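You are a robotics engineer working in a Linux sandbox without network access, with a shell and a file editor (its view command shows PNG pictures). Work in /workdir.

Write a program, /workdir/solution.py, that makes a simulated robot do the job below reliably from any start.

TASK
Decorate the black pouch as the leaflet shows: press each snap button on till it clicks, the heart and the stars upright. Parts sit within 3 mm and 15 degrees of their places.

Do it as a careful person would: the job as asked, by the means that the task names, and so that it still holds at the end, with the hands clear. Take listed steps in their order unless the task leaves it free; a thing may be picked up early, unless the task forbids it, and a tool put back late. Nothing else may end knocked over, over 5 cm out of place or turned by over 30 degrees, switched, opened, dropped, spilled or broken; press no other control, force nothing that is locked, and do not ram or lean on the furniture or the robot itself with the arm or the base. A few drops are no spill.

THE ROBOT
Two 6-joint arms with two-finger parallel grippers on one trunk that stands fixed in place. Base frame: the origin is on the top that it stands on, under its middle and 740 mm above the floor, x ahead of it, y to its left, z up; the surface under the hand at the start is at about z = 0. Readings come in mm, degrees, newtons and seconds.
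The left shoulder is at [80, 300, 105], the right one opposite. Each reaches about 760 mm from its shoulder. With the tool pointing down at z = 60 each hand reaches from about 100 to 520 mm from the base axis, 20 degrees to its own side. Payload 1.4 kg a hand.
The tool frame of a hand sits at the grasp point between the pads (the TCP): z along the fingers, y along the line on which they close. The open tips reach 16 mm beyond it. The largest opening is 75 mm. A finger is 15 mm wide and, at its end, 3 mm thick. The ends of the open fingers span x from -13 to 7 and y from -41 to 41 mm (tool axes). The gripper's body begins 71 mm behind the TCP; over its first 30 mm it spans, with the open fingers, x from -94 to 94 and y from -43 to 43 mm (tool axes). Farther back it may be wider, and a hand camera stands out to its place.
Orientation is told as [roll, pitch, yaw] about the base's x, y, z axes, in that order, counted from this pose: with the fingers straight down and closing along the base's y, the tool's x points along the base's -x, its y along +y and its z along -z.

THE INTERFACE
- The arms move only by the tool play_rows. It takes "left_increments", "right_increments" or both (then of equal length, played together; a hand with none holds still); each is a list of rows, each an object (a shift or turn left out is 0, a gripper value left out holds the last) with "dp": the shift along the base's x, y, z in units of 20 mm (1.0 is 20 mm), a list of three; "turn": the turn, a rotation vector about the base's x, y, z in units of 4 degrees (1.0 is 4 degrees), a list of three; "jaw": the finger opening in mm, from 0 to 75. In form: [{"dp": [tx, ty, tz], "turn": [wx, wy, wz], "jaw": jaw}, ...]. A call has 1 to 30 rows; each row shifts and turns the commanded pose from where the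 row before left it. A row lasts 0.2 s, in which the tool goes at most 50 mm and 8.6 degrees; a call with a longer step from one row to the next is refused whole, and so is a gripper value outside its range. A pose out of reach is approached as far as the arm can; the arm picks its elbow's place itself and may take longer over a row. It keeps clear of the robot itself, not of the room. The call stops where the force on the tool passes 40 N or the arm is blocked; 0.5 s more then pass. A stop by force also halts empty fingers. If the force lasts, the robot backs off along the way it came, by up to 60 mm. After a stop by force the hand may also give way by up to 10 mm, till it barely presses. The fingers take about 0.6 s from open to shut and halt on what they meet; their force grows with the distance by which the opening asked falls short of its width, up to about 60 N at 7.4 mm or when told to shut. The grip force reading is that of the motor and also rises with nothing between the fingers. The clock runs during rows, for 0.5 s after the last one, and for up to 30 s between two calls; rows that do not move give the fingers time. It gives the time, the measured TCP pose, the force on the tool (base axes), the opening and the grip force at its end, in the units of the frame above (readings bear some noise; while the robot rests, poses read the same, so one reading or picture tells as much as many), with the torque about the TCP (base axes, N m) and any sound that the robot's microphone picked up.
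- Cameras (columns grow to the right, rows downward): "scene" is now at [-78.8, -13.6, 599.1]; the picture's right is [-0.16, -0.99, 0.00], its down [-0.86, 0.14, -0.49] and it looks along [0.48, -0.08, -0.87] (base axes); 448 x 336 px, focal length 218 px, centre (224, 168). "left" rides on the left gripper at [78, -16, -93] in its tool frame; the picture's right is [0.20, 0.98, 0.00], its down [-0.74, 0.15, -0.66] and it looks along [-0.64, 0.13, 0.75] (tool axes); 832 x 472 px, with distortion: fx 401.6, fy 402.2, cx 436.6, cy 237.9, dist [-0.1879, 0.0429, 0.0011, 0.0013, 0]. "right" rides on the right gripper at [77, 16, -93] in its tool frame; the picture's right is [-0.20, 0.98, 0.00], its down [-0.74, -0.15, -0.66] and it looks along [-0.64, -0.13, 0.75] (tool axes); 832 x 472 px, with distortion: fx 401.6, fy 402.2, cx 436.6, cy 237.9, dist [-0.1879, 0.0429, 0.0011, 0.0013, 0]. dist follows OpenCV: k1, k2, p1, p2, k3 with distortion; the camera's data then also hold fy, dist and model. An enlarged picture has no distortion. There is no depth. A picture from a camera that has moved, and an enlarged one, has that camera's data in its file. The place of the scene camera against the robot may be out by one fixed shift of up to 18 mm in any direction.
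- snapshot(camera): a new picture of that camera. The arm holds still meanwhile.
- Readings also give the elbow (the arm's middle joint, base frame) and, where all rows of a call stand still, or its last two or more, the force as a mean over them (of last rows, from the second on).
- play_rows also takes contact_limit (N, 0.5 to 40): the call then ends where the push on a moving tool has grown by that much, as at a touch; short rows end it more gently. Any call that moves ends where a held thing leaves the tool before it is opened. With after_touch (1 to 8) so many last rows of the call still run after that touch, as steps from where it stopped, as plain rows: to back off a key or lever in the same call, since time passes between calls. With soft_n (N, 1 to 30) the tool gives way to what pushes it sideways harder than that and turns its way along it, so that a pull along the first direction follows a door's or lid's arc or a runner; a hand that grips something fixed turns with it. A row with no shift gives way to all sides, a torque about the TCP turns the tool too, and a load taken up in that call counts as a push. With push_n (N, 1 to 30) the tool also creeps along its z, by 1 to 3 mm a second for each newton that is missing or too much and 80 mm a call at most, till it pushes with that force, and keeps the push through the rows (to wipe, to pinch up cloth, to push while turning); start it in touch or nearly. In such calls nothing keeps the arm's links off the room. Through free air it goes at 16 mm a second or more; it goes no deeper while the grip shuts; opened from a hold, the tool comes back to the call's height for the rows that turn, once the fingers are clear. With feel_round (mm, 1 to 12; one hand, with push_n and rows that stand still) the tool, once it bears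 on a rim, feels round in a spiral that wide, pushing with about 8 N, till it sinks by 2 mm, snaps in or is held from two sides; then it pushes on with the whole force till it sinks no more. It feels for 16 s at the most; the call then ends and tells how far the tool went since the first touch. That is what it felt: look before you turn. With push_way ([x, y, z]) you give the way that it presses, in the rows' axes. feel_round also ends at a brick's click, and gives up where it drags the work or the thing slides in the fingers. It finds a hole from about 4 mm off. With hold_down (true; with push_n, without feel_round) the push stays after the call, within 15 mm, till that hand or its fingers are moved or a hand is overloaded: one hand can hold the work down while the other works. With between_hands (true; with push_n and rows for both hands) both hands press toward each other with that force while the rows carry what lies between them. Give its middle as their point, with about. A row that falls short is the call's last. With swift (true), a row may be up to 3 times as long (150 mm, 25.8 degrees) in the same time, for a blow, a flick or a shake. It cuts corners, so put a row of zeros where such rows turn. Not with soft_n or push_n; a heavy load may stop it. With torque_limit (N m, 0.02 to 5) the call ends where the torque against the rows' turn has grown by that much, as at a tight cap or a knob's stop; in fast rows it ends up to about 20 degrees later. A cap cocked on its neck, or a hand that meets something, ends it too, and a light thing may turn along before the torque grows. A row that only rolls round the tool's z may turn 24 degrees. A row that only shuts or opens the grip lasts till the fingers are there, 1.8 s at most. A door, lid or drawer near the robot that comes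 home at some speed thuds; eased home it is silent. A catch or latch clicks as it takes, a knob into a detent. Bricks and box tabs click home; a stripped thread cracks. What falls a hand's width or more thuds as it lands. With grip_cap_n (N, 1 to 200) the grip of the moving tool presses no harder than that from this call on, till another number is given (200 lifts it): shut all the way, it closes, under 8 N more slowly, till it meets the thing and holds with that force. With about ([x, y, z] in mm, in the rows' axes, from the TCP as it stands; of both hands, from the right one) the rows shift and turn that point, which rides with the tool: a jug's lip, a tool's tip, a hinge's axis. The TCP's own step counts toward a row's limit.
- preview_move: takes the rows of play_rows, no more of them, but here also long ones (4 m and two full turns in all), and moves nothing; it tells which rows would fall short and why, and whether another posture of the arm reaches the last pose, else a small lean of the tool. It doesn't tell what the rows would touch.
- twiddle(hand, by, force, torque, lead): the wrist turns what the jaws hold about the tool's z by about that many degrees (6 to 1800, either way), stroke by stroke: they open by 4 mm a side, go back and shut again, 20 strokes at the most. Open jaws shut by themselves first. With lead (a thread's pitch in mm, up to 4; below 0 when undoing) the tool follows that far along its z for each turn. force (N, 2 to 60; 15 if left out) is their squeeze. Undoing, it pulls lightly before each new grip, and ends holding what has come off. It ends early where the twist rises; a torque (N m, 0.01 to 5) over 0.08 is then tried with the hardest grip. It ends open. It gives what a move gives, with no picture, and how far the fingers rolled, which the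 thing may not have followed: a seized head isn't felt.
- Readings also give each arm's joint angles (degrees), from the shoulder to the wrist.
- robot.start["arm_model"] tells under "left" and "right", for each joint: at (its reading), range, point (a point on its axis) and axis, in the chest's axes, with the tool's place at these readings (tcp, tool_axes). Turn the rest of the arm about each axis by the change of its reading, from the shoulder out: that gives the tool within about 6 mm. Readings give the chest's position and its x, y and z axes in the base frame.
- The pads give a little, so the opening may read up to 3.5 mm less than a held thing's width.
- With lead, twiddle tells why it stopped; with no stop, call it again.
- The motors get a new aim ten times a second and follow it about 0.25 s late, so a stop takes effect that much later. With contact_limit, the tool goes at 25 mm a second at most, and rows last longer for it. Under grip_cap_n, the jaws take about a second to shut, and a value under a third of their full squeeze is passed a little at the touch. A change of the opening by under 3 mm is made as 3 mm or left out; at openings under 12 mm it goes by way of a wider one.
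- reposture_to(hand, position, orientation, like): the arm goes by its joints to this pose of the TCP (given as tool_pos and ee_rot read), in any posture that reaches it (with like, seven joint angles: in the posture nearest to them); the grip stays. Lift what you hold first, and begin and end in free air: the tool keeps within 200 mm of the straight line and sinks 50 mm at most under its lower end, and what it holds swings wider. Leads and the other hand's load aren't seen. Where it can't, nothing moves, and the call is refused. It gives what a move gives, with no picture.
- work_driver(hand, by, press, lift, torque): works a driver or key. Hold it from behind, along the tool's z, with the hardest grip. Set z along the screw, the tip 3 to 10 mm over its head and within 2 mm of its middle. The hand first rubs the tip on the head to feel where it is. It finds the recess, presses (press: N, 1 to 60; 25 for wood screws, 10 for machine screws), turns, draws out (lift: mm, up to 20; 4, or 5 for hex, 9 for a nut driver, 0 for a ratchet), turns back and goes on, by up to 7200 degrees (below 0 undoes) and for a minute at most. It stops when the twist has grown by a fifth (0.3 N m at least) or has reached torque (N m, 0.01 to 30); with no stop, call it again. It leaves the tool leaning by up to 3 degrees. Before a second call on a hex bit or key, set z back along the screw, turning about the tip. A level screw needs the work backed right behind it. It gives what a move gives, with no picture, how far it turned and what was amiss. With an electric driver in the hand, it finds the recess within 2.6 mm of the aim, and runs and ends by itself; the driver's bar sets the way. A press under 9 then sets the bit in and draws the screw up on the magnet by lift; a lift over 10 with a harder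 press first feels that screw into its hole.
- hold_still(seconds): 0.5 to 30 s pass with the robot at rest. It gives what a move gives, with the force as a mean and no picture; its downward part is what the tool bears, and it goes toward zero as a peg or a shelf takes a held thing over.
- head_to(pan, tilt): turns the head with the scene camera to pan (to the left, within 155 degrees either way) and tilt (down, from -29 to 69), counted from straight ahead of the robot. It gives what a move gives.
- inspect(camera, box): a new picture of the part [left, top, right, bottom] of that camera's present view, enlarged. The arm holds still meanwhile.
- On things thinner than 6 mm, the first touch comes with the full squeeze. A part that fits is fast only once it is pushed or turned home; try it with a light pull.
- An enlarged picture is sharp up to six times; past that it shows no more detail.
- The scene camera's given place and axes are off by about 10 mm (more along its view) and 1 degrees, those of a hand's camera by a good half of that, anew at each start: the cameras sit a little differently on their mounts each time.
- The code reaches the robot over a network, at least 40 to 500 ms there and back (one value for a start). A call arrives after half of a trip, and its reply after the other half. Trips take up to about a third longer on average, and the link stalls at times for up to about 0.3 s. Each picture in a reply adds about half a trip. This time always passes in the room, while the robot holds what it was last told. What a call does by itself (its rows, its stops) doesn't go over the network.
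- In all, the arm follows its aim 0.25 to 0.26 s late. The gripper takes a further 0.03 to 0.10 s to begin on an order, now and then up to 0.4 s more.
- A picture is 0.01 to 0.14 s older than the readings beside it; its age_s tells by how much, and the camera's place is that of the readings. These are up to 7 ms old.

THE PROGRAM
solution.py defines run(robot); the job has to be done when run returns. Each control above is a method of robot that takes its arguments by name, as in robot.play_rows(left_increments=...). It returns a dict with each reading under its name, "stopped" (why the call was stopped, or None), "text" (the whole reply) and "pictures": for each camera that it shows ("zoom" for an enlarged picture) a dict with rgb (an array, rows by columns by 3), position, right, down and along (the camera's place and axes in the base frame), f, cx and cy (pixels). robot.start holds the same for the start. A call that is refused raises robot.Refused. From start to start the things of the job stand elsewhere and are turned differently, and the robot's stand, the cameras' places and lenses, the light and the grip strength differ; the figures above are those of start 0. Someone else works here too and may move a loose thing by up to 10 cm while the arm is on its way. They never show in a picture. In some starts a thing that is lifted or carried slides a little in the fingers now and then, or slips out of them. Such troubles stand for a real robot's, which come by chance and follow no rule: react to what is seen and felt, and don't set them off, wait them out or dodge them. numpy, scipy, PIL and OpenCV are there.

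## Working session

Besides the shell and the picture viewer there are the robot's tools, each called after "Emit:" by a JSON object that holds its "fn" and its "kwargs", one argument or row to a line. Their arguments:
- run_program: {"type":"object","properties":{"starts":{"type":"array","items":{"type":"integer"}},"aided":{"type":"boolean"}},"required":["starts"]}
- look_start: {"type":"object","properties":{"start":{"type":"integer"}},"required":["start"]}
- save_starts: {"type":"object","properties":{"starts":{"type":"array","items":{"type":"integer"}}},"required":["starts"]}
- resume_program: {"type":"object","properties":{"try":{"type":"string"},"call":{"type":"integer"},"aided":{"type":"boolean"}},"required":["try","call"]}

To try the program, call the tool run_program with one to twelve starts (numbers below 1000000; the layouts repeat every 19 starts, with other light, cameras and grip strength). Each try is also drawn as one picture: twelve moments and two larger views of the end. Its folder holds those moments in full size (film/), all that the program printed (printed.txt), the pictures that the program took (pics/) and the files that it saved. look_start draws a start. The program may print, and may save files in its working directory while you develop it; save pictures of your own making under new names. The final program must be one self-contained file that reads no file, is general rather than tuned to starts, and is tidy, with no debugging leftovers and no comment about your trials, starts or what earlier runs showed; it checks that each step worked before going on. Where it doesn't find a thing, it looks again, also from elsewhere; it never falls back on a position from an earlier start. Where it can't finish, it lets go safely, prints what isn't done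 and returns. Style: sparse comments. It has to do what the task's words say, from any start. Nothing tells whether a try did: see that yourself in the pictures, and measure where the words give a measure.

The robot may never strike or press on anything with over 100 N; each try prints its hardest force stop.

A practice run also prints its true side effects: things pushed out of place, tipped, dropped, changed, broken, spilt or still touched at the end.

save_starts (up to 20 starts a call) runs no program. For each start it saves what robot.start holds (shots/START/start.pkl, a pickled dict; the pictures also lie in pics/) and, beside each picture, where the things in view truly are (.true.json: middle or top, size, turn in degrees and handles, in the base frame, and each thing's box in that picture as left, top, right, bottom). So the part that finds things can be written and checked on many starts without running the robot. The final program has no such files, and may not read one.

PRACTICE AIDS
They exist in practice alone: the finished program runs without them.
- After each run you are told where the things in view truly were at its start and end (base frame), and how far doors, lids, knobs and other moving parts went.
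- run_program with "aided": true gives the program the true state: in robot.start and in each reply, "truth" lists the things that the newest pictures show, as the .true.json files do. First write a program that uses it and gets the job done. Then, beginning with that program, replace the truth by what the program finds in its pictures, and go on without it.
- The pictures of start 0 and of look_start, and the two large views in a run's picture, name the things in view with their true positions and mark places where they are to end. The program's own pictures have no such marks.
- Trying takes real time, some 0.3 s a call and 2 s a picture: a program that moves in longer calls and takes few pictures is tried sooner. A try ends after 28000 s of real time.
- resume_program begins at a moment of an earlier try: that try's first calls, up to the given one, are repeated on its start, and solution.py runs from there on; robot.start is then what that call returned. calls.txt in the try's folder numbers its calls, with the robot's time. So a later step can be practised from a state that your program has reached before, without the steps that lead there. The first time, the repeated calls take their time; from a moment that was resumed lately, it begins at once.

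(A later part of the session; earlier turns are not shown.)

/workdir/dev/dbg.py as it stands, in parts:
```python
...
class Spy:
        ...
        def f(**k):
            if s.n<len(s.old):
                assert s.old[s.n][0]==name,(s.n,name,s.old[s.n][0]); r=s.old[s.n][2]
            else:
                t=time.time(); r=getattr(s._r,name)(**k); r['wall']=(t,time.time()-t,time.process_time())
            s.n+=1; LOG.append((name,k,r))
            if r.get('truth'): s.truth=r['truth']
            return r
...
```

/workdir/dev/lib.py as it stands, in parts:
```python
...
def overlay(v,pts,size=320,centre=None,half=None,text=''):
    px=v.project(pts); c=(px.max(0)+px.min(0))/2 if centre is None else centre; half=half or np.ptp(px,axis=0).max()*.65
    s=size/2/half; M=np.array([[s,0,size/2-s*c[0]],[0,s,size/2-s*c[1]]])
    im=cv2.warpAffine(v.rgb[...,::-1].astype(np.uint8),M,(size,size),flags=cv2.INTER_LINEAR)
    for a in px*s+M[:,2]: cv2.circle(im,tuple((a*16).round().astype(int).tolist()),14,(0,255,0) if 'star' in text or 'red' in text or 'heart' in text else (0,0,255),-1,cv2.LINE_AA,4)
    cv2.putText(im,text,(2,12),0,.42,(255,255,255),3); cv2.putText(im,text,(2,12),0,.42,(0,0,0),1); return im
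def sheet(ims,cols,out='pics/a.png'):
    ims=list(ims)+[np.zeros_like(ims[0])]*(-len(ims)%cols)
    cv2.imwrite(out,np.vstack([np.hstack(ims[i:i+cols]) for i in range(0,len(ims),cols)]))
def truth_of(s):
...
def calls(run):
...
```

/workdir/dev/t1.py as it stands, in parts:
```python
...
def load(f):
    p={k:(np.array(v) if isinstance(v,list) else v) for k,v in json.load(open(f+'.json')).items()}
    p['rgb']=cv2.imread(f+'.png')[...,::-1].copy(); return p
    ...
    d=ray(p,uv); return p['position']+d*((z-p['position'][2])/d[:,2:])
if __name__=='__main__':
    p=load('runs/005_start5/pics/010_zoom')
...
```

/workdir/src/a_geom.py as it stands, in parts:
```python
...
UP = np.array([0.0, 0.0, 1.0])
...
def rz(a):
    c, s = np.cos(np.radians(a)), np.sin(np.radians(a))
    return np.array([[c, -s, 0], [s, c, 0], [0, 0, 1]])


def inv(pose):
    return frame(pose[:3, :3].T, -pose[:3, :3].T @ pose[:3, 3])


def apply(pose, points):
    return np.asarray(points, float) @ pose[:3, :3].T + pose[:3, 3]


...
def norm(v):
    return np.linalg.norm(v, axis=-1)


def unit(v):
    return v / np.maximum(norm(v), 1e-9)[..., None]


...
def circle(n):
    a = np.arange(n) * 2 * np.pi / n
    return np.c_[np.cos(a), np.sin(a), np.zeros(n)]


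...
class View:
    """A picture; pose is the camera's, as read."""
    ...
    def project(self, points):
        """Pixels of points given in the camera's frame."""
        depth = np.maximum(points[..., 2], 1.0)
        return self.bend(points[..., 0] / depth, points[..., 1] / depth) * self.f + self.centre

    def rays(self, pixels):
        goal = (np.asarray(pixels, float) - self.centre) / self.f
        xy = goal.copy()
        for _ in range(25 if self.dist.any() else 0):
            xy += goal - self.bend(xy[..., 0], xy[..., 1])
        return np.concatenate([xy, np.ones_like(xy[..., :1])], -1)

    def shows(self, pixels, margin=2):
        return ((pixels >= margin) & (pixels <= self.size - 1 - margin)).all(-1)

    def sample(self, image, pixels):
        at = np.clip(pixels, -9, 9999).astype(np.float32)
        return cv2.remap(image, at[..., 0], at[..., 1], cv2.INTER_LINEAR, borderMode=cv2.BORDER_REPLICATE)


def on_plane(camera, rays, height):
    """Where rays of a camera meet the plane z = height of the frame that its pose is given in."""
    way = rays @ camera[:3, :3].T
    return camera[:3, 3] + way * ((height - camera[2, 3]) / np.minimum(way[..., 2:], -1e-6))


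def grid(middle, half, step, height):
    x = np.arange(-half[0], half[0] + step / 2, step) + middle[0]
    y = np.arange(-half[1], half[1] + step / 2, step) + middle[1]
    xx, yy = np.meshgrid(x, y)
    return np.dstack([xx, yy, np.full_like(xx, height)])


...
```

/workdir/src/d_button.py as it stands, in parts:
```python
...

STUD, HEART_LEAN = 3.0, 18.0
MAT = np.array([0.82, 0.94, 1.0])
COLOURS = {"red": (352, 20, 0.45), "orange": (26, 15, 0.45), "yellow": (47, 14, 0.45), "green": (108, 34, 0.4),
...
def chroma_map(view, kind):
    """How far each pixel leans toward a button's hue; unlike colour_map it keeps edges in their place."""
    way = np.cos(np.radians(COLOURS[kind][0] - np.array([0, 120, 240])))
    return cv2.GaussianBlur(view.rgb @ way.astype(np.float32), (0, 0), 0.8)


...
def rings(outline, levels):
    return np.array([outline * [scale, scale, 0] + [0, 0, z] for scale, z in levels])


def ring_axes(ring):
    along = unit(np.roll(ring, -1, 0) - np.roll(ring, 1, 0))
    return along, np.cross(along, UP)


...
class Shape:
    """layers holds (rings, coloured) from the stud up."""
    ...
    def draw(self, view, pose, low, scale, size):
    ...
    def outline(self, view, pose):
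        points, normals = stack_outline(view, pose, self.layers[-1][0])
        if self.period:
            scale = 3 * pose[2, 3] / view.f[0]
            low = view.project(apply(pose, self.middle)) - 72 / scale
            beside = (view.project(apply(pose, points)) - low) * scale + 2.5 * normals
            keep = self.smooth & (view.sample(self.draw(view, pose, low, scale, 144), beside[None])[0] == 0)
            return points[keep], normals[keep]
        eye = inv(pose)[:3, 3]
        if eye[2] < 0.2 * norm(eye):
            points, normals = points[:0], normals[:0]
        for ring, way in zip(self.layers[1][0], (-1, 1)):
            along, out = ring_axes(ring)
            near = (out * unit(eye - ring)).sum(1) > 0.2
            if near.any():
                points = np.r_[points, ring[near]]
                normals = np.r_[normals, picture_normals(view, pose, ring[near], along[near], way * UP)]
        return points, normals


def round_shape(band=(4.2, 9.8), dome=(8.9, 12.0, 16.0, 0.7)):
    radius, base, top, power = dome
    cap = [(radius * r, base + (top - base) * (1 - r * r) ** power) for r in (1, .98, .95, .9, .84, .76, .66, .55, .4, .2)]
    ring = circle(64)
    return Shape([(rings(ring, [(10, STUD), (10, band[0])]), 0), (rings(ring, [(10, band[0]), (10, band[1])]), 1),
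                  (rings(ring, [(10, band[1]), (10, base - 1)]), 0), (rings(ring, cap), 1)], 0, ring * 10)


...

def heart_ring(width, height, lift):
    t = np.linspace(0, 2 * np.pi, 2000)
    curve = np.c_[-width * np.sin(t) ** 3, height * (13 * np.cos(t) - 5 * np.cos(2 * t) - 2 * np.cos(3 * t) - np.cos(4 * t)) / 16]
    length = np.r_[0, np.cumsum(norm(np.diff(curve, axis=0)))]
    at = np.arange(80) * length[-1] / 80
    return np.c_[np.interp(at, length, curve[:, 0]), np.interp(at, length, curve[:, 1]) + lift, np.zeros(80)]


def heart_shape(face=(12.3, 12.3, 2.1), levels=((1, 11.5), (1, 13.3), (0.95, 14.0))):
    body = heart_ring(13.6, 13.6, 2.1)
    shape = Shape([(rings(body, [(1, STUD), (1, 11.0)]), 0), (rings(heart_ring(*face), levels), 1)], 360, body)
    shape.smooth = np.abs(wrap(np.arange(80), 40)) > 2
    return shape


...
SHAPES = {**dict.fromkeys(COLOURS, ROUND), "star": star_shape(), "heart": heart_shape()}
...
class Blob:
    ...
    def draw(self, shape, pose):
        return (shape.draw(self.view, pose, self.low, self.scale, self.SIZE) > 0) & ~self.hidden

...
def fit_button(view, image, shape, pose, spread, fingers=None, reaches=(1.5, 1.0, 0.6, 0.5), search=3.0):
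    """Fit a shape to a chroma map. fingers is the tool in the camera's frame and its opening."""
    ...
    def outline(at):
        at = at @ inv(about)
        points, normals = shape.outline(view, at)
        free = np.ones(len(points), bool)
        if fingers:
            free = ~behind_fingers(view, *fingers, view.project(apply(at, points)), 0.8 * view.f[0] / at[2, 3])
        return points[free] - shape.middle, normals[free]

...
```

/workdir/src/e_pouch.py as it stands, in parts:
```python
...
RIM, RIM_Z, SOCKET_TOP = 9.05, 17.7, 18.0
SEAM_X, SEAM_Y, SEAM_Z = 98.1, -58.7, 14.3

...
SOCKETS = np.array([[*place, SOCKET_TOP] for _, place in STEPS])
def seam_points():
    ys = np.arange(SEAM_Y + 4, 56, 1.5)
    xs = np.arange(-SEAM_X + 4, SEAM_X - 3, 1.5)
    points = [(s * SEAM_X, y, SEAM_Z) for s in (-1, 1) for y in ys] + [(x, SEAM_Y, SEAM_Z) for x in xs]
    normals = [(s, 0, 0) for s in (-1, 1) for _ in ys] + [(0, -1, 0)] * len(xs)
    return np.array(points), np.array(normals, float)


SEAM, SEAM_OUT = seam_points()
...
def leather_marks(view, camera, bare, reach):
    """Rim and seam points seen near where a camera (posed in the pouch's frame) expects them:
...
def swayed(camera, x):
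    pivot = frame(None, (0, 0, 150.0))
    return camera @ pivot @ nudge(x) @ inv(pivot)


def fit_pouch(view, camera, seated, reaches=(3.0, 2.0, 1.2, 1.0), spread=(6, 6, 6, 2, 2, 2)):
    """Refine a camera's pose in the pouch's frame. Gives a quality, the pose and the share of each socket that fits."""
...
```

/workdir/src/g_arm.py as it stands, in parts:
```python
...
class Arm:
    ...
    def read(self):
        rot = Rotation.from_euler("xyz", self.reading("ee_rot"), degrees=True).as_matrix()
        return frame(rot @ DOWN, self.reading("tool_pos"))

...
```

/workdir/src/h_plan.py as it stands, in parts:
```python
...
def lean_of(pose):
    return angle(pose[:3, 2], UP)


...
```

View /workdir/pics/a.png

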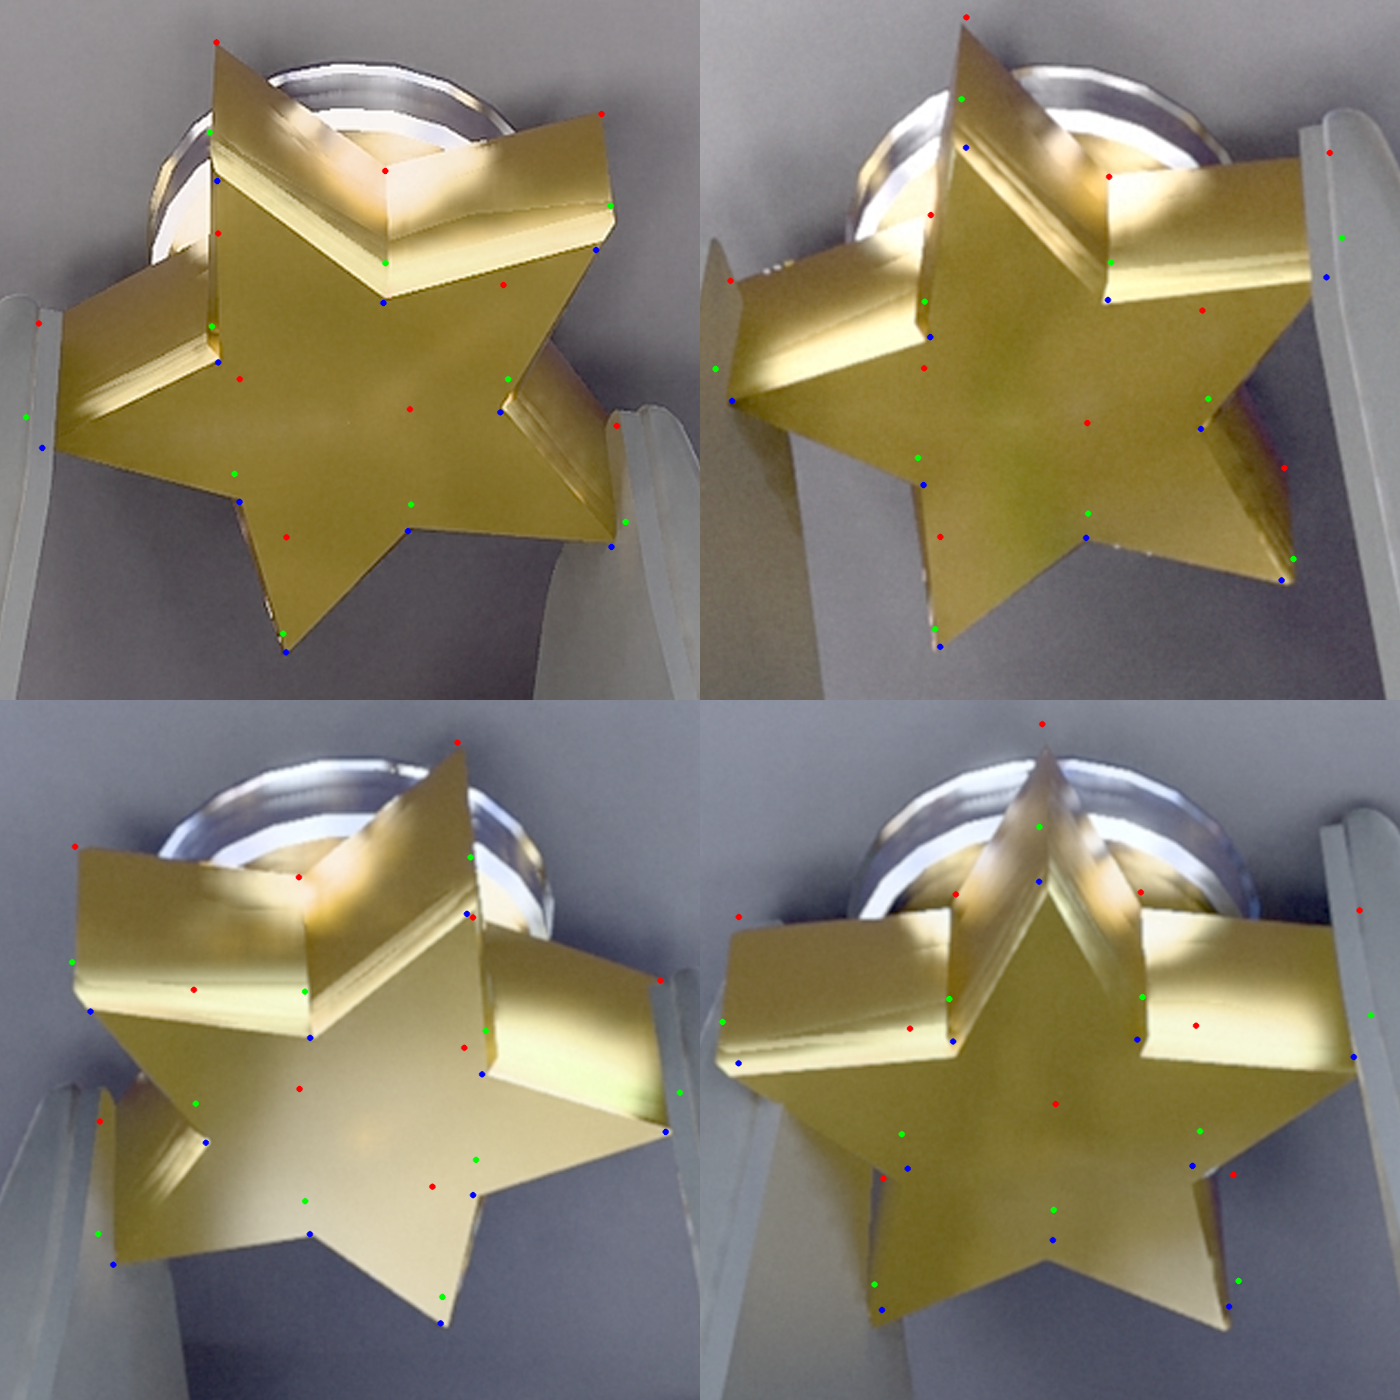

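```bash
cd /workdir && python - <<'EOF'
s=open('src/d_button.py').read()
old=s[s.index("def round_shape"):s.index("def heart_ring")]
new='''def round_shape(band=(5.35, 10.35), dome=(8.92, 11.45, 4.47)):
    radius, centre, height = dome
    cap = [(radius * np.cos(a), centre + height * np.sin(a)) for a in np.linspace(0.135, 1.35, 10)]
    ring = circle(64)
    return Shape([(rings(ring, [(10, STUD), (10, band[0])]), 0), (rings(ring, [(10.05, band[0]), (10.05, band[1])]), 1),
                  (rings(ring, [(10, band[1]), (10, centre)]), 0), (rings(ring, cap), 1)], 0, ring * 10)


def star_shape(outer=14.0, inner=6.72, levels=((1, 4.0), (1, 12.0), (0.96, 13.1))):
    corners = circle(10) @ rz(90).T * np.tile([outer, inner], 5)[:, None]
    t = np.arange(8)[:, None] / 8
    ring = np.concatenate([a + t * (b - a) for a, b in zip(corners, np.roll(corners, -1, 0))])
    shape = Shape([(rings(ring, levels), 1)], 72, ring)
    shape.smooth = np.arange(80) % 8 > 0
    return shape


'''
s=s.replace(old,new)
s=s.replace("def heart_shape(face=(12.3, 12.3, 2.1), levels=((1, 11.5), (1, 13.3), (0.95, 14.0))):","def heart_shape(face=(12.9, 12.7, 2.5), levels=((1, 10.5), (0.91, 13.5))):")
s=s.replace('''            keep = self.smooth & (view.sample(self.draw(view, pose, low, scale, 144), beside[None])[0] == 0)
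''','''            keep = self.smooth & (view.sample(self.draw(view, pose, low, scale, 144), beside[None])[0] == 0)
            if self.period == 72:
                # Gold seen at a grazing angle mirrors the dark.
                facing = (ring_axes(points)[1] * unit(inv(pose)[:3, 3] - points)).sum(1)
                keep &= (facing < GRAZE[0]) | (facing > GRAZE[1])
''')
s=s.replace("STUD, HEART_LEAN = 3.0, 18.0","STUD, HEART_LEAN = 3.0, 18.0\nGRAZE = (0.0, 0.3)")
s=s.replace("facing = (ring_axes(points)[1] *","facing = (ring_axes(self.layers[-1][0][0])[1] *")
open('src/d_button.py','w').write(s)
EOF
cat > dev/t23.py <<'EOF'
exec(open('dev/lib.py').read())
kinds=sys.argv[1].split(',')
P=[p for f in sorted(glob.glob('dev/probes*.pkl')) for p in pickle.load(open(f,'rb')) if p['kind'] in kinds or kinds==['all']]
for g in eval(sys.argv[2]) if len(sys.argv)>2 else [GRAZE]:
  GRAZE=g; print(g); ims=[]
  for p in P:
    v=View(p['pic']); sh=SHAPES[p['kind']]; pose,q=fit_button(v,chroma_map(v,p['kind']),sh,p['fit'],(3,3,3,5,5,5),p['fingers'],(2.5,2,1.5,1,.6,.5),4)
    pose,q=fit_button(v,chroma_map(v,p['kind']),sh,pose,(3,3,3,5,5,5),p['fingers'],(2.5,2,1.5,1,.6,.5),4)
    S=p['S']; ray=unit(S-p['cam'][:3,3]); side=unit(np.cross(UP,ray)); up=np.cross(ray,side); w=p['cam']@pose; e=w[:3,3]-S
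    print(p['run'][-2:],p['n'],p['kind'],np.array([e@ray,e@side,e@up]),round(q,2),round(lean_of(w),1))
    pts,_=sh.outline(v,pose); c=v.project(apply(pose,(0,0,8)))
    ims.append(overlay(v,apply(pose,pts),340,c,17*v.f[0]/pose[2,3],text='%s %d %s'%(p['run'][-2:],p['n'],p['kind'])))
sheet(ims[:12],4)
EOF
python dev/t23.py star "[(0,0),(0,.2),(0,.3),(-.1,.3),(-.1,.4)]"; python dev/t23.py heart,star
```

```text
(0, 0)
t0 141 star [-1.97 -0.76  0.78] 0.82 3.4
t0 200 star [-2.12  0.34 -0.03] 0.91 0.7
11 193 star [-0.68  0.93  0.33] 0.84 6.4
t9 119 star [-0.67 -0.24  0.07] 0.9 0.9
t9 154 star [-1.54 -0.18 -0.08] 0.91 1.2
(0, 0.2)
t0 141 star [-2.28 -1.03  0.75] 0.91 5.1
t0 200 star [-2.12  0.34 -0.03] 0.91 0.7
11 193 star [-1.09  0.11  0.  ] 0.84 1.5
t9 119 star [-1.11 -0.08 -0.02] 0.9 0.8
t9 154 star [-1.54 -0.18 -0.08] 0.91 1.2
(0, 0.3)
t0 141 star [-2.24 -0.54  0.78] 0.92 2.3
t0 200 star [-2.12  0.34 -0.03] 0.91 0.7
11 193 star [-1.38 -0.04 -0.08] 0.91 0.5
t9 119 star [-1.11 -0.08 -0.02] 0.9 0.8
t9 154 star [-1.58 -0.17 -0.09] 0.91 1.1
(-0.1, 0.3)
t0 141 star [-2.24 -0.54  0.78] 0.92 2.3
t0 200 star [-2.28  0.29 -0.05] 0.91 0.2
11 193 star [-1.39 -0.04 -0.08] 0.9 0.5
t9 119 star [-1.33 -0.27  0.07] 0.92 0.9
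t9 154 star [-1.53 -0.18 -0.08] 0.9 1.2
(-0.1, 0.4)
t0 141 star [-2.24 -0.54  0.78] 0.92 2.3
t0 200 star [-2.38  0.26 -0.08] 0.92 0.3
11 193 star [-1.6  -0.04 -0.06] 0.92 0.8
t9 119 star [-1.34 -0.26  0.07] 0.92 0.9
t9 154 star [-1.57 -0.18 -0.06] 0.93 1.4
(0.0, 0.3)
t0 88 heart [-1.29  0.13 -0.26] 0.97 1.9
t0 141 star [-2.24 -0.54  0.78] 0.92 2.3
t0 200 star [-2.12  0.34 -0.03] 0.91 0.7
11 55 heart [-1.01  0.05 -0.2 ] 0.97 0.7
11 193 star [-1.38 -0.04 -0.08] 0.91 0.5
t9 64 heart [0.73 0.23 0.05] 0.94 1.5
t9 119 star [-1.11 -0.08 -0.02] 0.9 0.8
t9 154 star [-1.58 -0.17 -0.09] 0.91 1.1
```

View /workdir/pics/a.png

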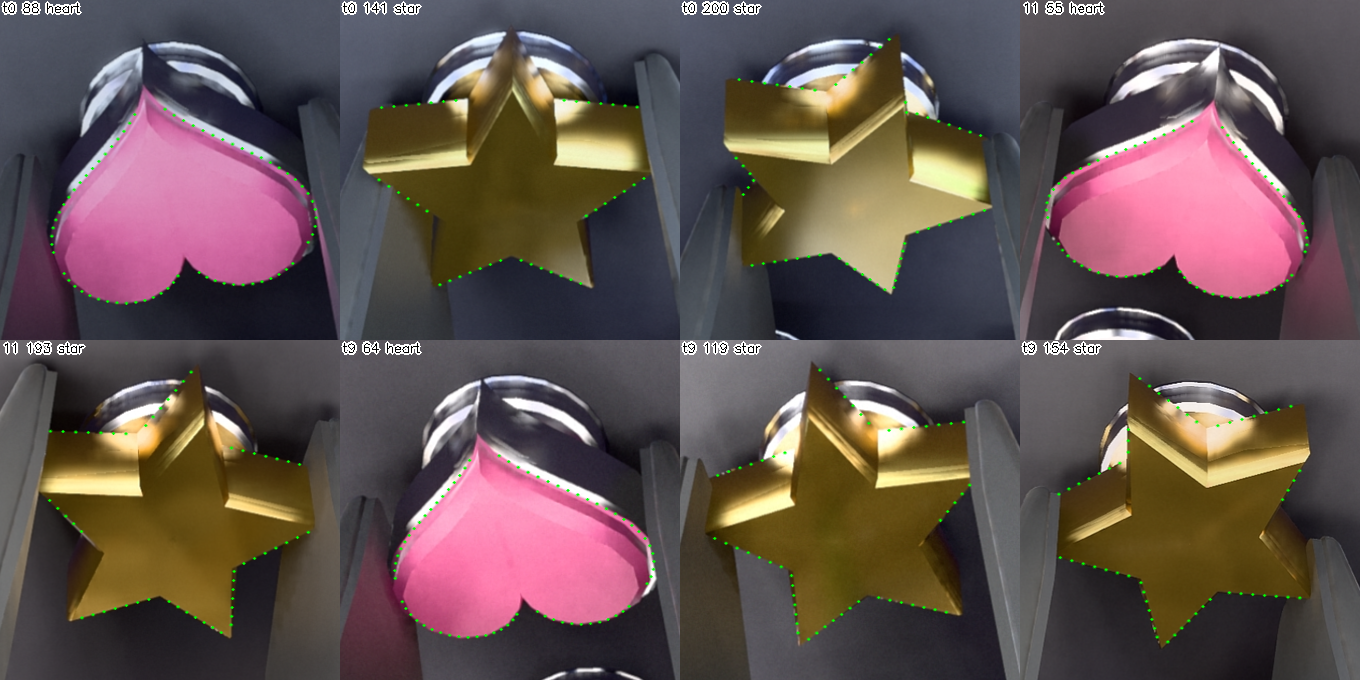

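```bash
cd /workdir && sed -i 's/def star_shape(outer=14.0, inner=6.72, levels=((1, 4.0), (1, 12.0), (0.96, 13.1))):/def star_shape(outer=14.15, inner=6.8, levels=((1, 3.95), (1, 12.05), (0.96, 13.2))):/; s/face=(12.9, 12.7, 2.5)/face=(12.95, 12.75, 2.5)/' src/d_button.py && python dev/t23.py heart,star
cat > dev/pv.py <<'EOF'
exec(open('dev/lib.py').read())
def pouch_overlay(v,pose,seated,text='',gamma=.6):
    im=(255*(v.rgb[...,::-1]/255)**gamma).astype(np.uint8).copy()
    pts=np.r_[(SOCKETS[:,None]+circle(24)*RIM).reshape(-1,3),SEAM[::3]]; loc=apply(inv(pose),pts); px=v.project(loc)
    for a in px[(loc[:,2]>20)&(norm(loc[:,:2])<1.5*loc[:,2])]: cv2.circle(im,tuple((a*16).round().astype(int).tolist()),12,(0,0,255),-1,cv2.LINE_AA,4)
    cv2.putText(im,text,(2,14),0,.5,(0,255,255),1); return im
if __name__=='__main__':
    ims=[]
    for a in sys.argv[1:]:
        run,ns=a.split(':'); ns=[int(x) for x in ns.split(',')]
        for n,name,k,r,pic in calls('runs/'+run):
            if name=='note:pouch' and n in ns: ims.append(pouch_overlay(View(pic),k['pose'],k['seated'],'%s %d q%.1f %s'%(run,n,k['q'],k['shares'].round(1))))
    sheet(ims,2)
EOF
python dev/rep.py runs/019_start9 170 216 pouch,aimed,push | cut -c1-150; python dev/rep.py runs/019_start11 270 315 pouch,aimed; python dev/rep.py runs/019_start0 390 480 pouch
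```

```text
(0.0, 0.3)
t0 88 heart [-0.86  0.13 -0.23] 0.97 1.9
t0 141 star [-0.73 -0.58  0.83] 0.92 2.4
t0 200 star [-0.57  0.36  0.04] 0.91 0.7
11 55 heart [-0.59  0.05 -0.16] 0.97 0.7
11 193 star [ 0.16 -0.02 -0.02] 0.91 0.6
t9 64 heart [1.18 0.23 0.09] 0.94 1.5
t9 119 star [ 0.5  -0.11  0.04] 0.9 0.7
t9 154 star [ 0.22 -0.18 -0.03] 0.91 1.2
175 pouch l 5.1 [304.6 75 -2.9 -0.8 -0.3 -90.3]
179 aimed [-0.5 0.11 0.83 0.08 -0.01 1.13] 0.0
180 push 14 [0.4 -0.6 -1.4 -0.2 -0.6 1.2] [1 -1 13] []
181 push 24 [0.2 -0.7 -1.8 -0.4 -0.9 1.2] [2 0 23] []
187 pouch l 5.2 [304.3 74.8 -2.9 -0.7 -0.4 -90.3]
195 aimed [0.25 0.83 0.35 0.08 -0.03 -1.49] -1.0
196 push 14 [0.3 0.2 -0.3 -0.1 -0.5 -1.6] [2 -2 13] []
197 push 24 [-0.2 -0.4 -1 -0.4 -0.9 -1.6] [1 1 22] []
203 pouch l 5.2 [305.4 75.3 -3.1 -0.8 -0.5 -90.2]
210 aimed [-0.87 -0.28 0.48 -0.14 0.06 0.17] 1.8
211 push 14 [-0.4 -0.8 -5.1 -0.2 -0.4 0.4] [3 0 12] ['heard: snap']
286 pouch l 1.6 [368.9 151.6 -4.2 0 -4.5 -83.8]
310 pouch l 1.3 [367 153.9 -4.8 0.4 -5.9 -82.8]
390 pouch r 2.3 [312 -150.9 6.3 3 -10.9 -87.3]
393 pouch r 3.6 [306.4 -152.6 0.9 0 -1.2 -90.6]
396 pouch r 2.6 [305.6 -152.8 0.6 -0.2 -1 -90.7]
409 pouch r 2.4 [305.5 -153.5 0.7 -0.3 -1 -90.8]
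419 pouch r 2.5 [305.8 -153.3 0.6 -0.3 -0.9 -90.8]
429 pouch r 2.4 [306.1 -153.7 0.6 -0.2 -0.8 -90.7]
441 pouch r 2.4 [306 -153.7 0.8 -0.4 -0.8 -90.7]
455 pouch r 2.4 [312.6 -151.5 5 2.4 -9.6 -87.8]
458 pouch r 3.4 [306.8 -153.2 0.9 0 -0.9 -90.9]
462 pouch r 2.5 [313.3 -152.7 6.6 3.1 -10.5 -87.8]
466 pouch r 3.9 [307.1 -153 0.9 0.1 -0.8 -91.1]
```

```bash
cd /workdir && python dev/pv.py 019_start9:187 019_start11:286,310 019_start0:390,409,458
```

```text
(no output)
```

View /workdir/pics/a.png

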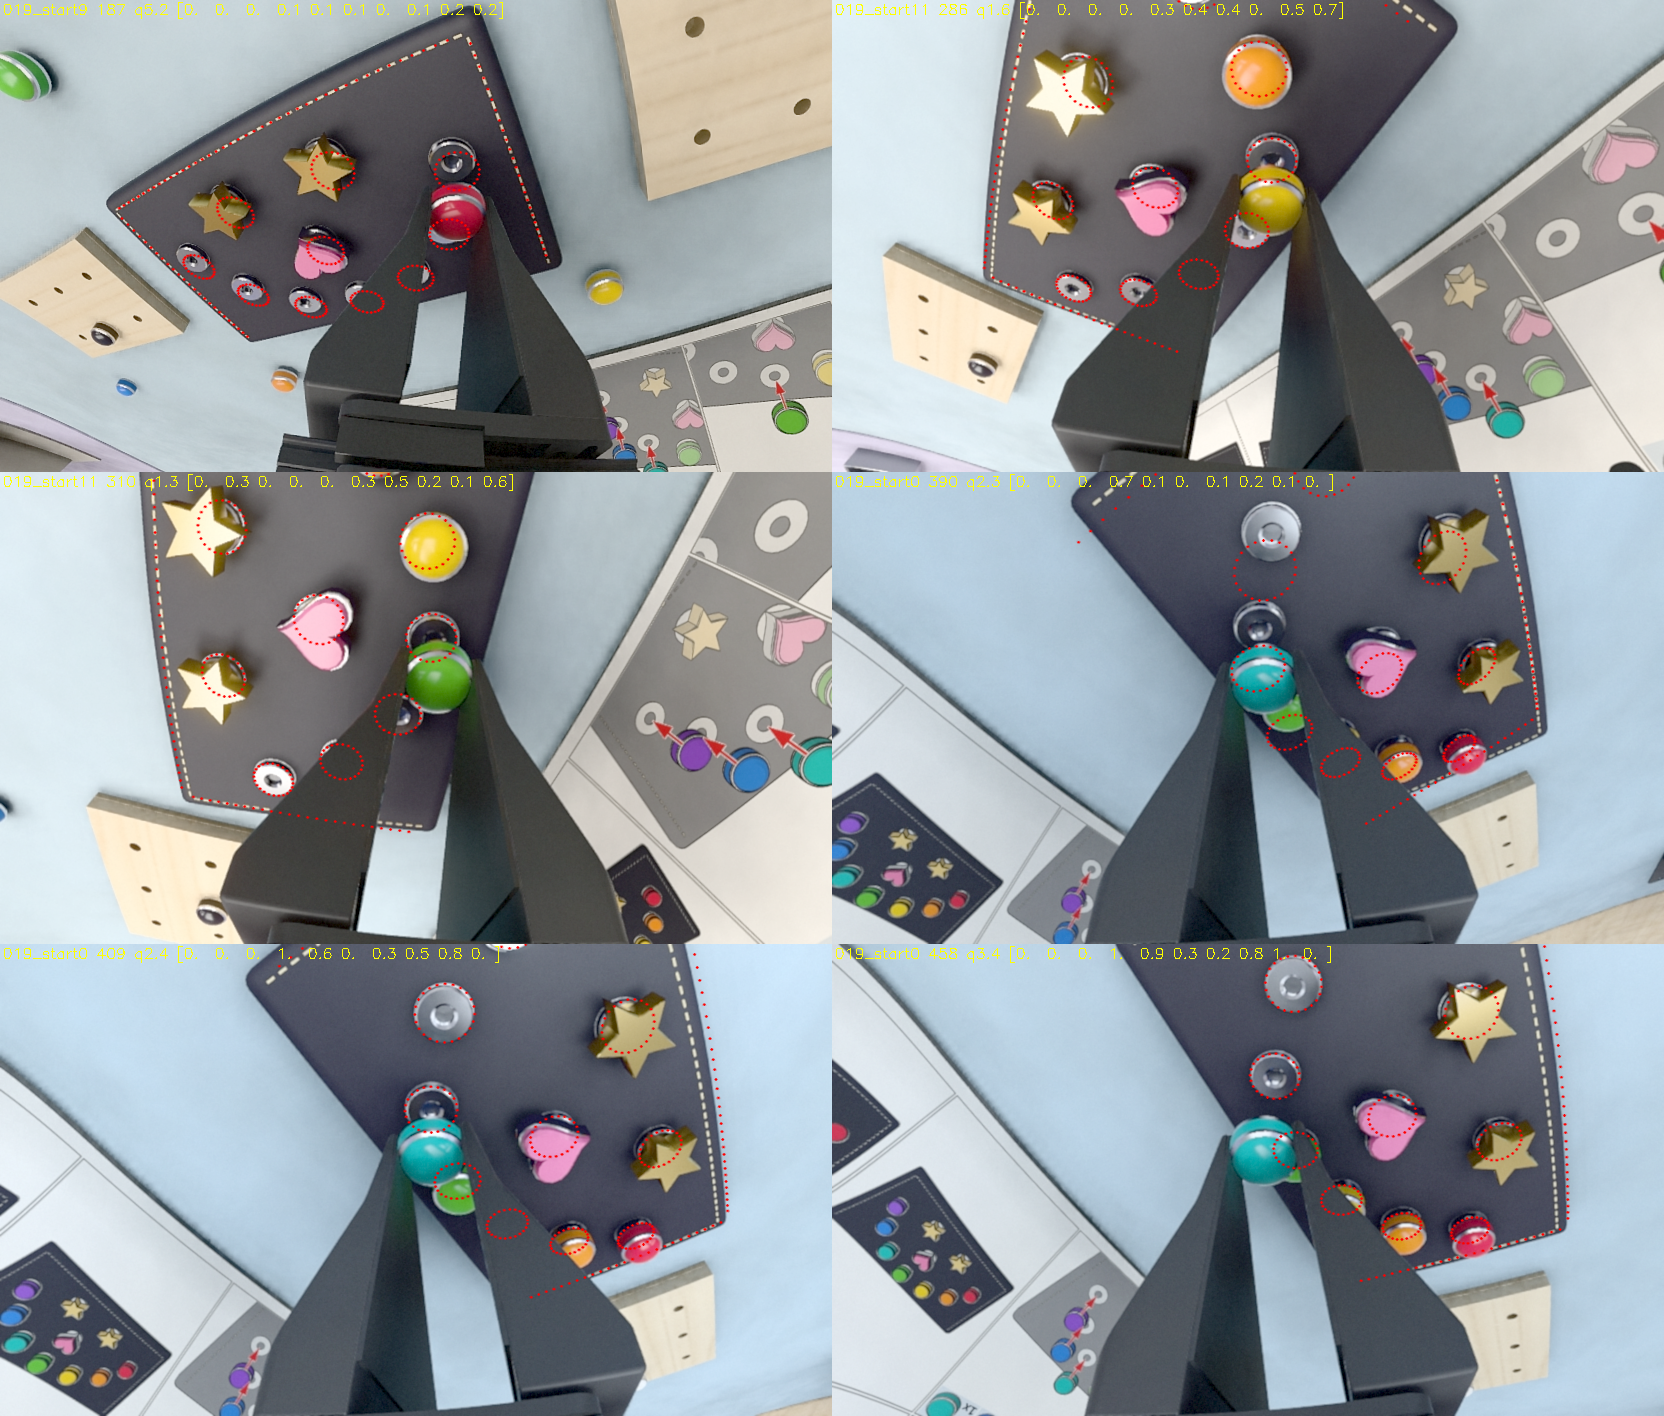

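```bash
cd /workdir && python - <<'EOF'
exec(open('dev/lib.py').read())
for s in (0,9,11,5,10):
    T=truth_of(s)
    print(s,[(t['name'],{k:v for k,v in t.items() if k not in('name','box','box_px')}) for t in T if 'pouch' in t['name'] or 'socket' in t['name']][:3])
EOF
cat > dev/t24.py <<'EOF'
exec(open('dev/lib.py').read())
S0,O0=SEAM.copy(),SEAM_OUT.copy()
for run in sys.argv[1:]:
    c=0
    for n,name,k,r,pic in calls(run):
        if name=='note:pouch' and len(k.get('seated',[]))<1 and k['q']>4 and c<6:
            v=View(pic); SEAM,SEAM_OUT=S0[:0],O0[:0]
            q,pose,sh=fit_pouch(v,k['pose'],[],(3,3,2,1.2,1),(12,12,12,4,4,4)); SEAM,SEAM_OUT=S0,O0
            pts,found,nn,own=leather_marks(v,pose,[],4.0)
            d=(on_plane(pose,v.rays(found),SEAM_Z)-pts)
            out=[]
            for sel,ax in ((pts[:,0]<-98,0),(pts[:,0]>98,0),(pts[:,1]<-58.6,1)):
                out.append((round(float(np.median(d[sel,ax])),1),int(sel.sum())) if sel.sum()>5 else None)
            print(run[5:],n,k['h'][0],round(q,1),out); c+=1
EOF
python dev/t24.py runs/017_start{0,7,11,17} runs/019_start{0,9,11}
```

```text
0 [('leather pouch', {'centre': [305.0, -140.0, 7.0], 'size': [210.0, 130.0, 14.0], 'yaw': -90.0, 'tilt': 0, 'foot_top_z': [0.0, 14.0]}), ('leather pouch', {'centre': [305.0, -142.0, 27.0], 'size': [210.0, 130.0, 14.0], 'yaw': -89.0, 'tilt': 3, 'foot_top_z': [14.0, 40.0]}), ('leather pouch', {'centre': [299.0, -136.0, 26.0], 'size': [210.0, 130.0, 14.0], 'yaw': -91.0, 'tilt': 1, 'foot_top_z': [16.0, 35.0]})]
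9 [('leather pouch', {'centre': [305.0, 60.0, 7.0], 'size': [210.0, 130.0, 14.0], 'yaw': -90.0, 'tilt': 0, 'foot_top_z': [0.0, 14.0]})]
11 [('leather pouch', {'centre': [365.0, 142.0, 7.0], 'size': [210.0, 130.0, 14.0], 'yaw': -85.0, 'tilt': 0, 'foot_top_z': [0.0, 14.0]}), ('leather pouch', {'centre': [357.0, 142.0, 7.0], 'size': [210.0, 130.0, 14.0], 'yaw': -85.0, 'tilt': 0, 'foot_top_z': [0.0, 14.0]})]
5 [('leather pouch', {'centre': [305.0, -40.0, 7.0], 'size': [210.0, 130.0, 14.0], 'yaw': -90.0, 'tilt': 0, 'foot_top_z': [0.0, 14.0]})]
10 [('leather pouch', {'centre': [328.0, -41.0, 7.0], 'size': [210.0, 130.0, 14.0], 'yaw': 180.0, 'tilt': 0, 'foot_top_z': [0.0, 14.0]})]
019_start0 19 r 5.6 [(-0.3, 23), (-0.0, 40), None]
019_start0 21 r 5.1 [(-0.6, 7), (-0.2, 20), None]
019_start0 23 r 5.8 [(-0.2, 50), (0.2, 45), None]
019_start0 73 r 4.9 [(-0.0, 39), (0.4, 42), None]
019_start9 19 l 5.8 [(-0.1, 37), (0.2, 29), None]
019_start9 21 l 6.0 [(-0.1, 52), (0.2, 49), None]
019_start9 23 l 5.5 [(0.1, 17), (-0.0, 21), None]
019_start9 29 r 5.0 [None, None, None]
019_start9 31 r 5.7 [None, None, None]
019_start9 33 r 6.9 [(-0.2, 17), (0.0, 44), None]
019_start11 19 l 4.8 [(-0.2, 28), (0.2, 35), None]
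019_start11 21 l 5.8 [(-0.1, 48), (0.2, 48), None]
019_start11 23 l 5.2 [(0.0, 16), (0.4, 8), None]
019_start11 43 l 5.2 [(-0.1, 47), (0.1, 33), None]
```

```bash
cd /workdir && cat > dev/t24.py <<'EOF'
exec(open('dev/lib.py').read())
S0,O0=SEAM.copy(),SEAM_OUT.copy(); side=O0[:,1]==0
for run in sys.argv[1:]:
    c=0
    for n,name,k,r,pic in calls(run):
        if name=='note:pouch' and c<8:
            v=View(pic); SEAM,SEAM_OUT=S0[side],O0[side]
            q,pose,sh=fit_pouch(v,k['pose'],k['seated'],(4,4,3,2,1.2,1),(12,12,12,4,4,4)); SEAM,SEAM_OUT=S0,O0
            pts,found,nn,own=leather_marks(v,pose,[],5.0)
            d=(on_plane(pose,v.rays(found),SEAM_Z)-pts)
            out=[]
            for sel,ax in ((pts[:,0]<-98,0),(pts[:,0]>98,0),(pts[:,1]<-58.6,1)):
                out.append((round(float(np.median(d[sel,ax])),1),int(sel.sum())) if sel.sum()>5 else None)
            if out[2] and out[2][1]>25 and q>3: print(run[5:],n,k['h'][0],round(q,1),out, pose[:3,3].round()); c+=1
EOF
python dev/t24.py runs/018_start0 runs/019_start{0,9,11}
```

```text
(no output)
```

```bash
cd /workdir && sed -i 's/pts\[:,1\]<-58.6/np.abs(pts[:,1]-SEAM_Y)<.01/; s/out\[2\]\[1\]>25/out[2][1]>12/' dev/t24.py && python dev/t24.py runs/018_start0 runs/019_start{0,9,11}; python - <<'EOF'
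import os; os.chdir('/workdir')
exec(open('dev/lib.py').read())
print(SEAM[[0,70,80,150,160,-1]],SEAM_OUT[[0,70,80,150,160,-1]])
EOF
```

```text
[[-98.1 -54.7  14.3]
 [-98.1  50.3  14.3]
 [ 98.1 -45.7  14.3]
 [-91.1 -58.7  14.3]
 [-76.1 -58.7  14.3]
 [ 94.9 -58.7  14.3]] [[-1.  0.  0.]
 [-1.  0.  0.]
 [ 1.  0.  0.]
 [ 0. -1.  0.]
 [ 0. -1.  0.]
 [ 0. -1.  0.]]
```

```bash
cd /workdir && cat > dev/t24.py <<'EOF'
exec(open('dev/pv.py').read().split("if __name__")[0])
S0,O0=SEAM.copy(),SEAM_OUT.copy(); side=O0[:,1]==0
ims=[]
for run,ns in (('runs/019_start0',(409,80,165,23)),('runs/019_start9',(187,33,56,23)),('runs/019_start11',(286,23,82,43))):
    for n,name,k,r,pic in calls(run):
        if name=='note:pouch' and min(abs(n-m) for m in ns)<3:
            v=View(pic); SEAM,SEAM_OUT=S0[side],O0[side]
            q,pose,sh=fit_pouch(v,k['pose'],k['seated'],(4,4,3,2,1.2,1),(12,12,12,4,4,4)); SEAM,SEAM_OUT=S0,O0
            g=grid((0,5),(115,80),.5,SEAM_Z)[::-1]; px=v.project(apply(inv(pose),g))
            im=(255*(v.sample(v.rgb,px)[...,::-1]/255)**.6*v.shows(px)[...,None]).astype(np.uint8).copy()
            for p in SEAM[::4]: cv2.circle(im,(int(round((p[0]+115)*2)),int(round((85-p[1])*2))),1,(0,0,255),-1)
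            cv2.putText(im,'%s %d %.1f'%(run[-2:],n,q),(2,14),0,.5,(0,255,255),1); ims.append(im)
sheet(ims[:15],3)
EOF
python dev/t24.py
```

```text
(no output)
```

View /workdir/pics/a.png

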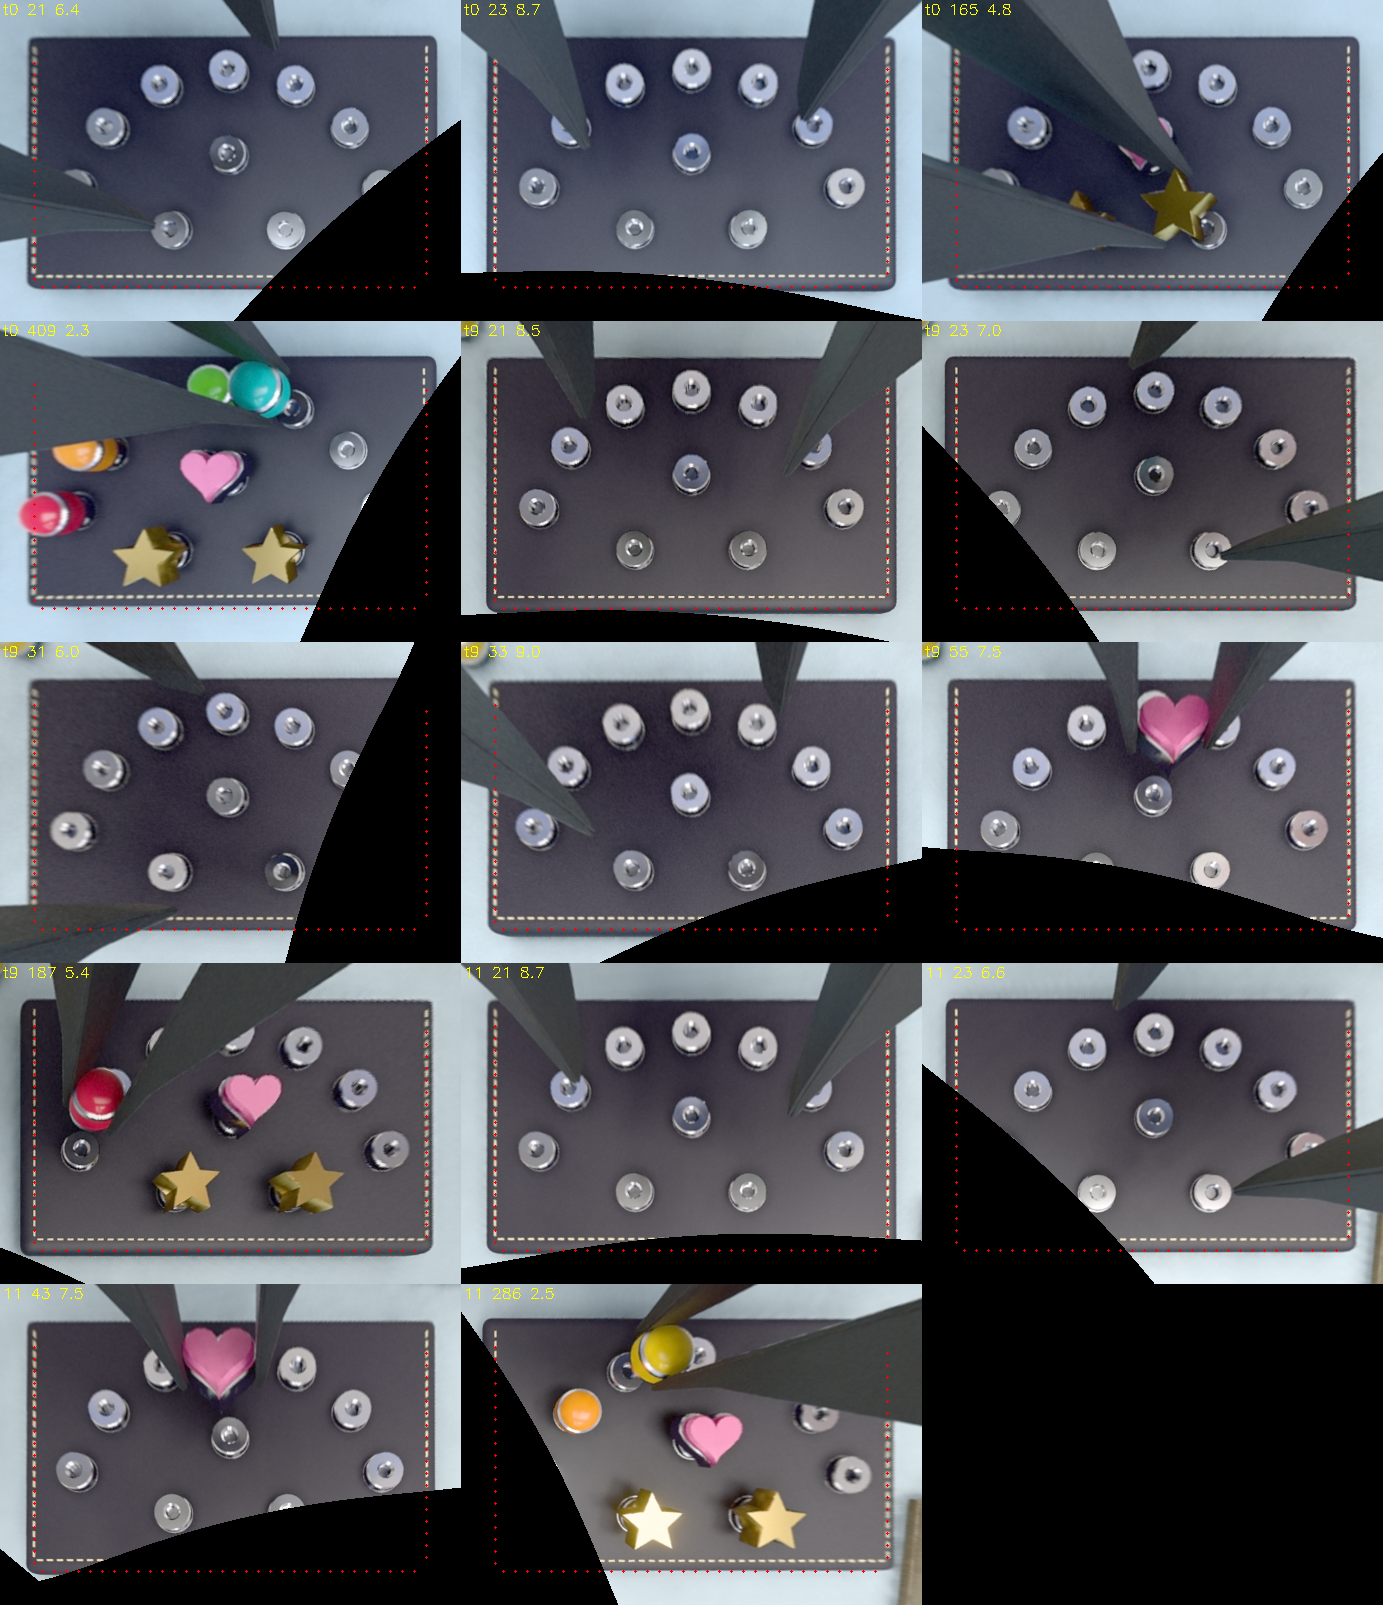

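```bash
cd /workdir && sed -i 's/SEAM_X, SEAM_Y, SEAM_Z = 98.1, -58.7, 14.3/SEAM_X, SEAM_Y, SEAM_Z = 98.1, -53.0, 14.3/; s/ys = np.arange(SEAM_Y + 4, 56, 1.5)/ys = np.arange(SEAM_Y + 3, 62, 1.5)/' src/e_pouch.py && cat > dev/t25.py <<'EOF'
exec(open('dev/lib.py').read())
V=[]
for run in ('runs/018_start0','runs/019_start0','runs/019_start9','runs/019_start11'):
    for n,name,k,r,pic in calls(run):
        if name=='note:pouch':
            v=View(pic); q,pose,sh=fit_pouch(v,k['pose'],k['seated'],(4,4,3,2,1.2,1),(12,12,12,4,4,4))
            V.append((run,n,k,q,pose,leather_marks(v,pose,[s for s in range(10) if s not in k['seated']],.8),View({**pic,'rgb':np.zeros((2,2,3))})))
print(np.round([q for *_,q,p,m,v in V],1))
G=[e for e in V if e[3]>6][::2]; print(len(G))
def model(pts,own,a):
    p=pts.copy(); s=own<0; bottom=s&(np.abs(pts[:,1]-SEAM_Y)<.01)
    p[s&~bottom,0]+=np.sign(p[s&~bottom,0])*a[0]; p[bottom,1]+=a[1]; p[s,2]+=a[2]
    p[~s]+=(pts[~s]-SOCKETS[own[~s]])*[a[3]/RIM,a[3]/RIM,0]; p[own==0,1]+=a[4]; p[(own==1)|(own==2),1]+=a[5]; p[(own==1)|(own==2),0]*=1+a[6]/28
    return p
def F(x):
    out=[]
    for i,(run,n,k,q,pose,(pts,found,nn,own),v) in enumerate(G):
        loc=apply(inv(swayed(pose,x[7+6*i:13+6*i])),model(pts,own,x[:7])); out.append(((v.project(loc)-found)*nn).sum(1)*loc[:,2]/v.f[0]/.15)
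    return np.concatenate(out)
r=least_squares(F,np.zeros(7+6*len(G)),loss='cauchy',max_nfev=8); print('dX dY dZ dRIM heart_y star_y star_x',r.x[:7],np.median(np.abs(r.fun))*.15)
EOF
time python dev/t25.py
```

```text
[ 9.   8.6  9.6  8.   8.6  0.6  9.4  9.7  9.6  9.3  8.4  8.8  8.5  8.6  8.8  8.6  7.5  7.4  7.4  0.8  8.9  8.2  9.7  8.3  9.1  8.9  8.8  7.   6.9  7.2  7.   7.8  7.5  6.   7.9  4.9  5.8  5.5  5.5
  0.8  5.   4.5  4.5  4.5  4.2  4.4  2.5  4.9  2.5  5.4  7.1  8.8 10.5  8.8  7.4  6.9 10.2  7.8  7.1  7.2  9.1  7.7  7.8  7.6  8.6  8.8  6.3  6.8  5.7  5.8  5.7  5.8  7.9  7.9  7.1  9.3  8.1  8.1
  9.   8.5  8.8  8.6  8.7  8.7  8.   6.8  6.7  4.2  2.8  5.7  5.4  5.8  6.7  7.   7.2  6.8]
35
dX dY dZ dRIM heart_y star_y star_x [-0.1   0.04  0.19 -0.01 -0.08 -0.13 -0.05] 0.06443479662804931
real	0m12.280s
user	0m14.114s
sys	0m0.228s
```

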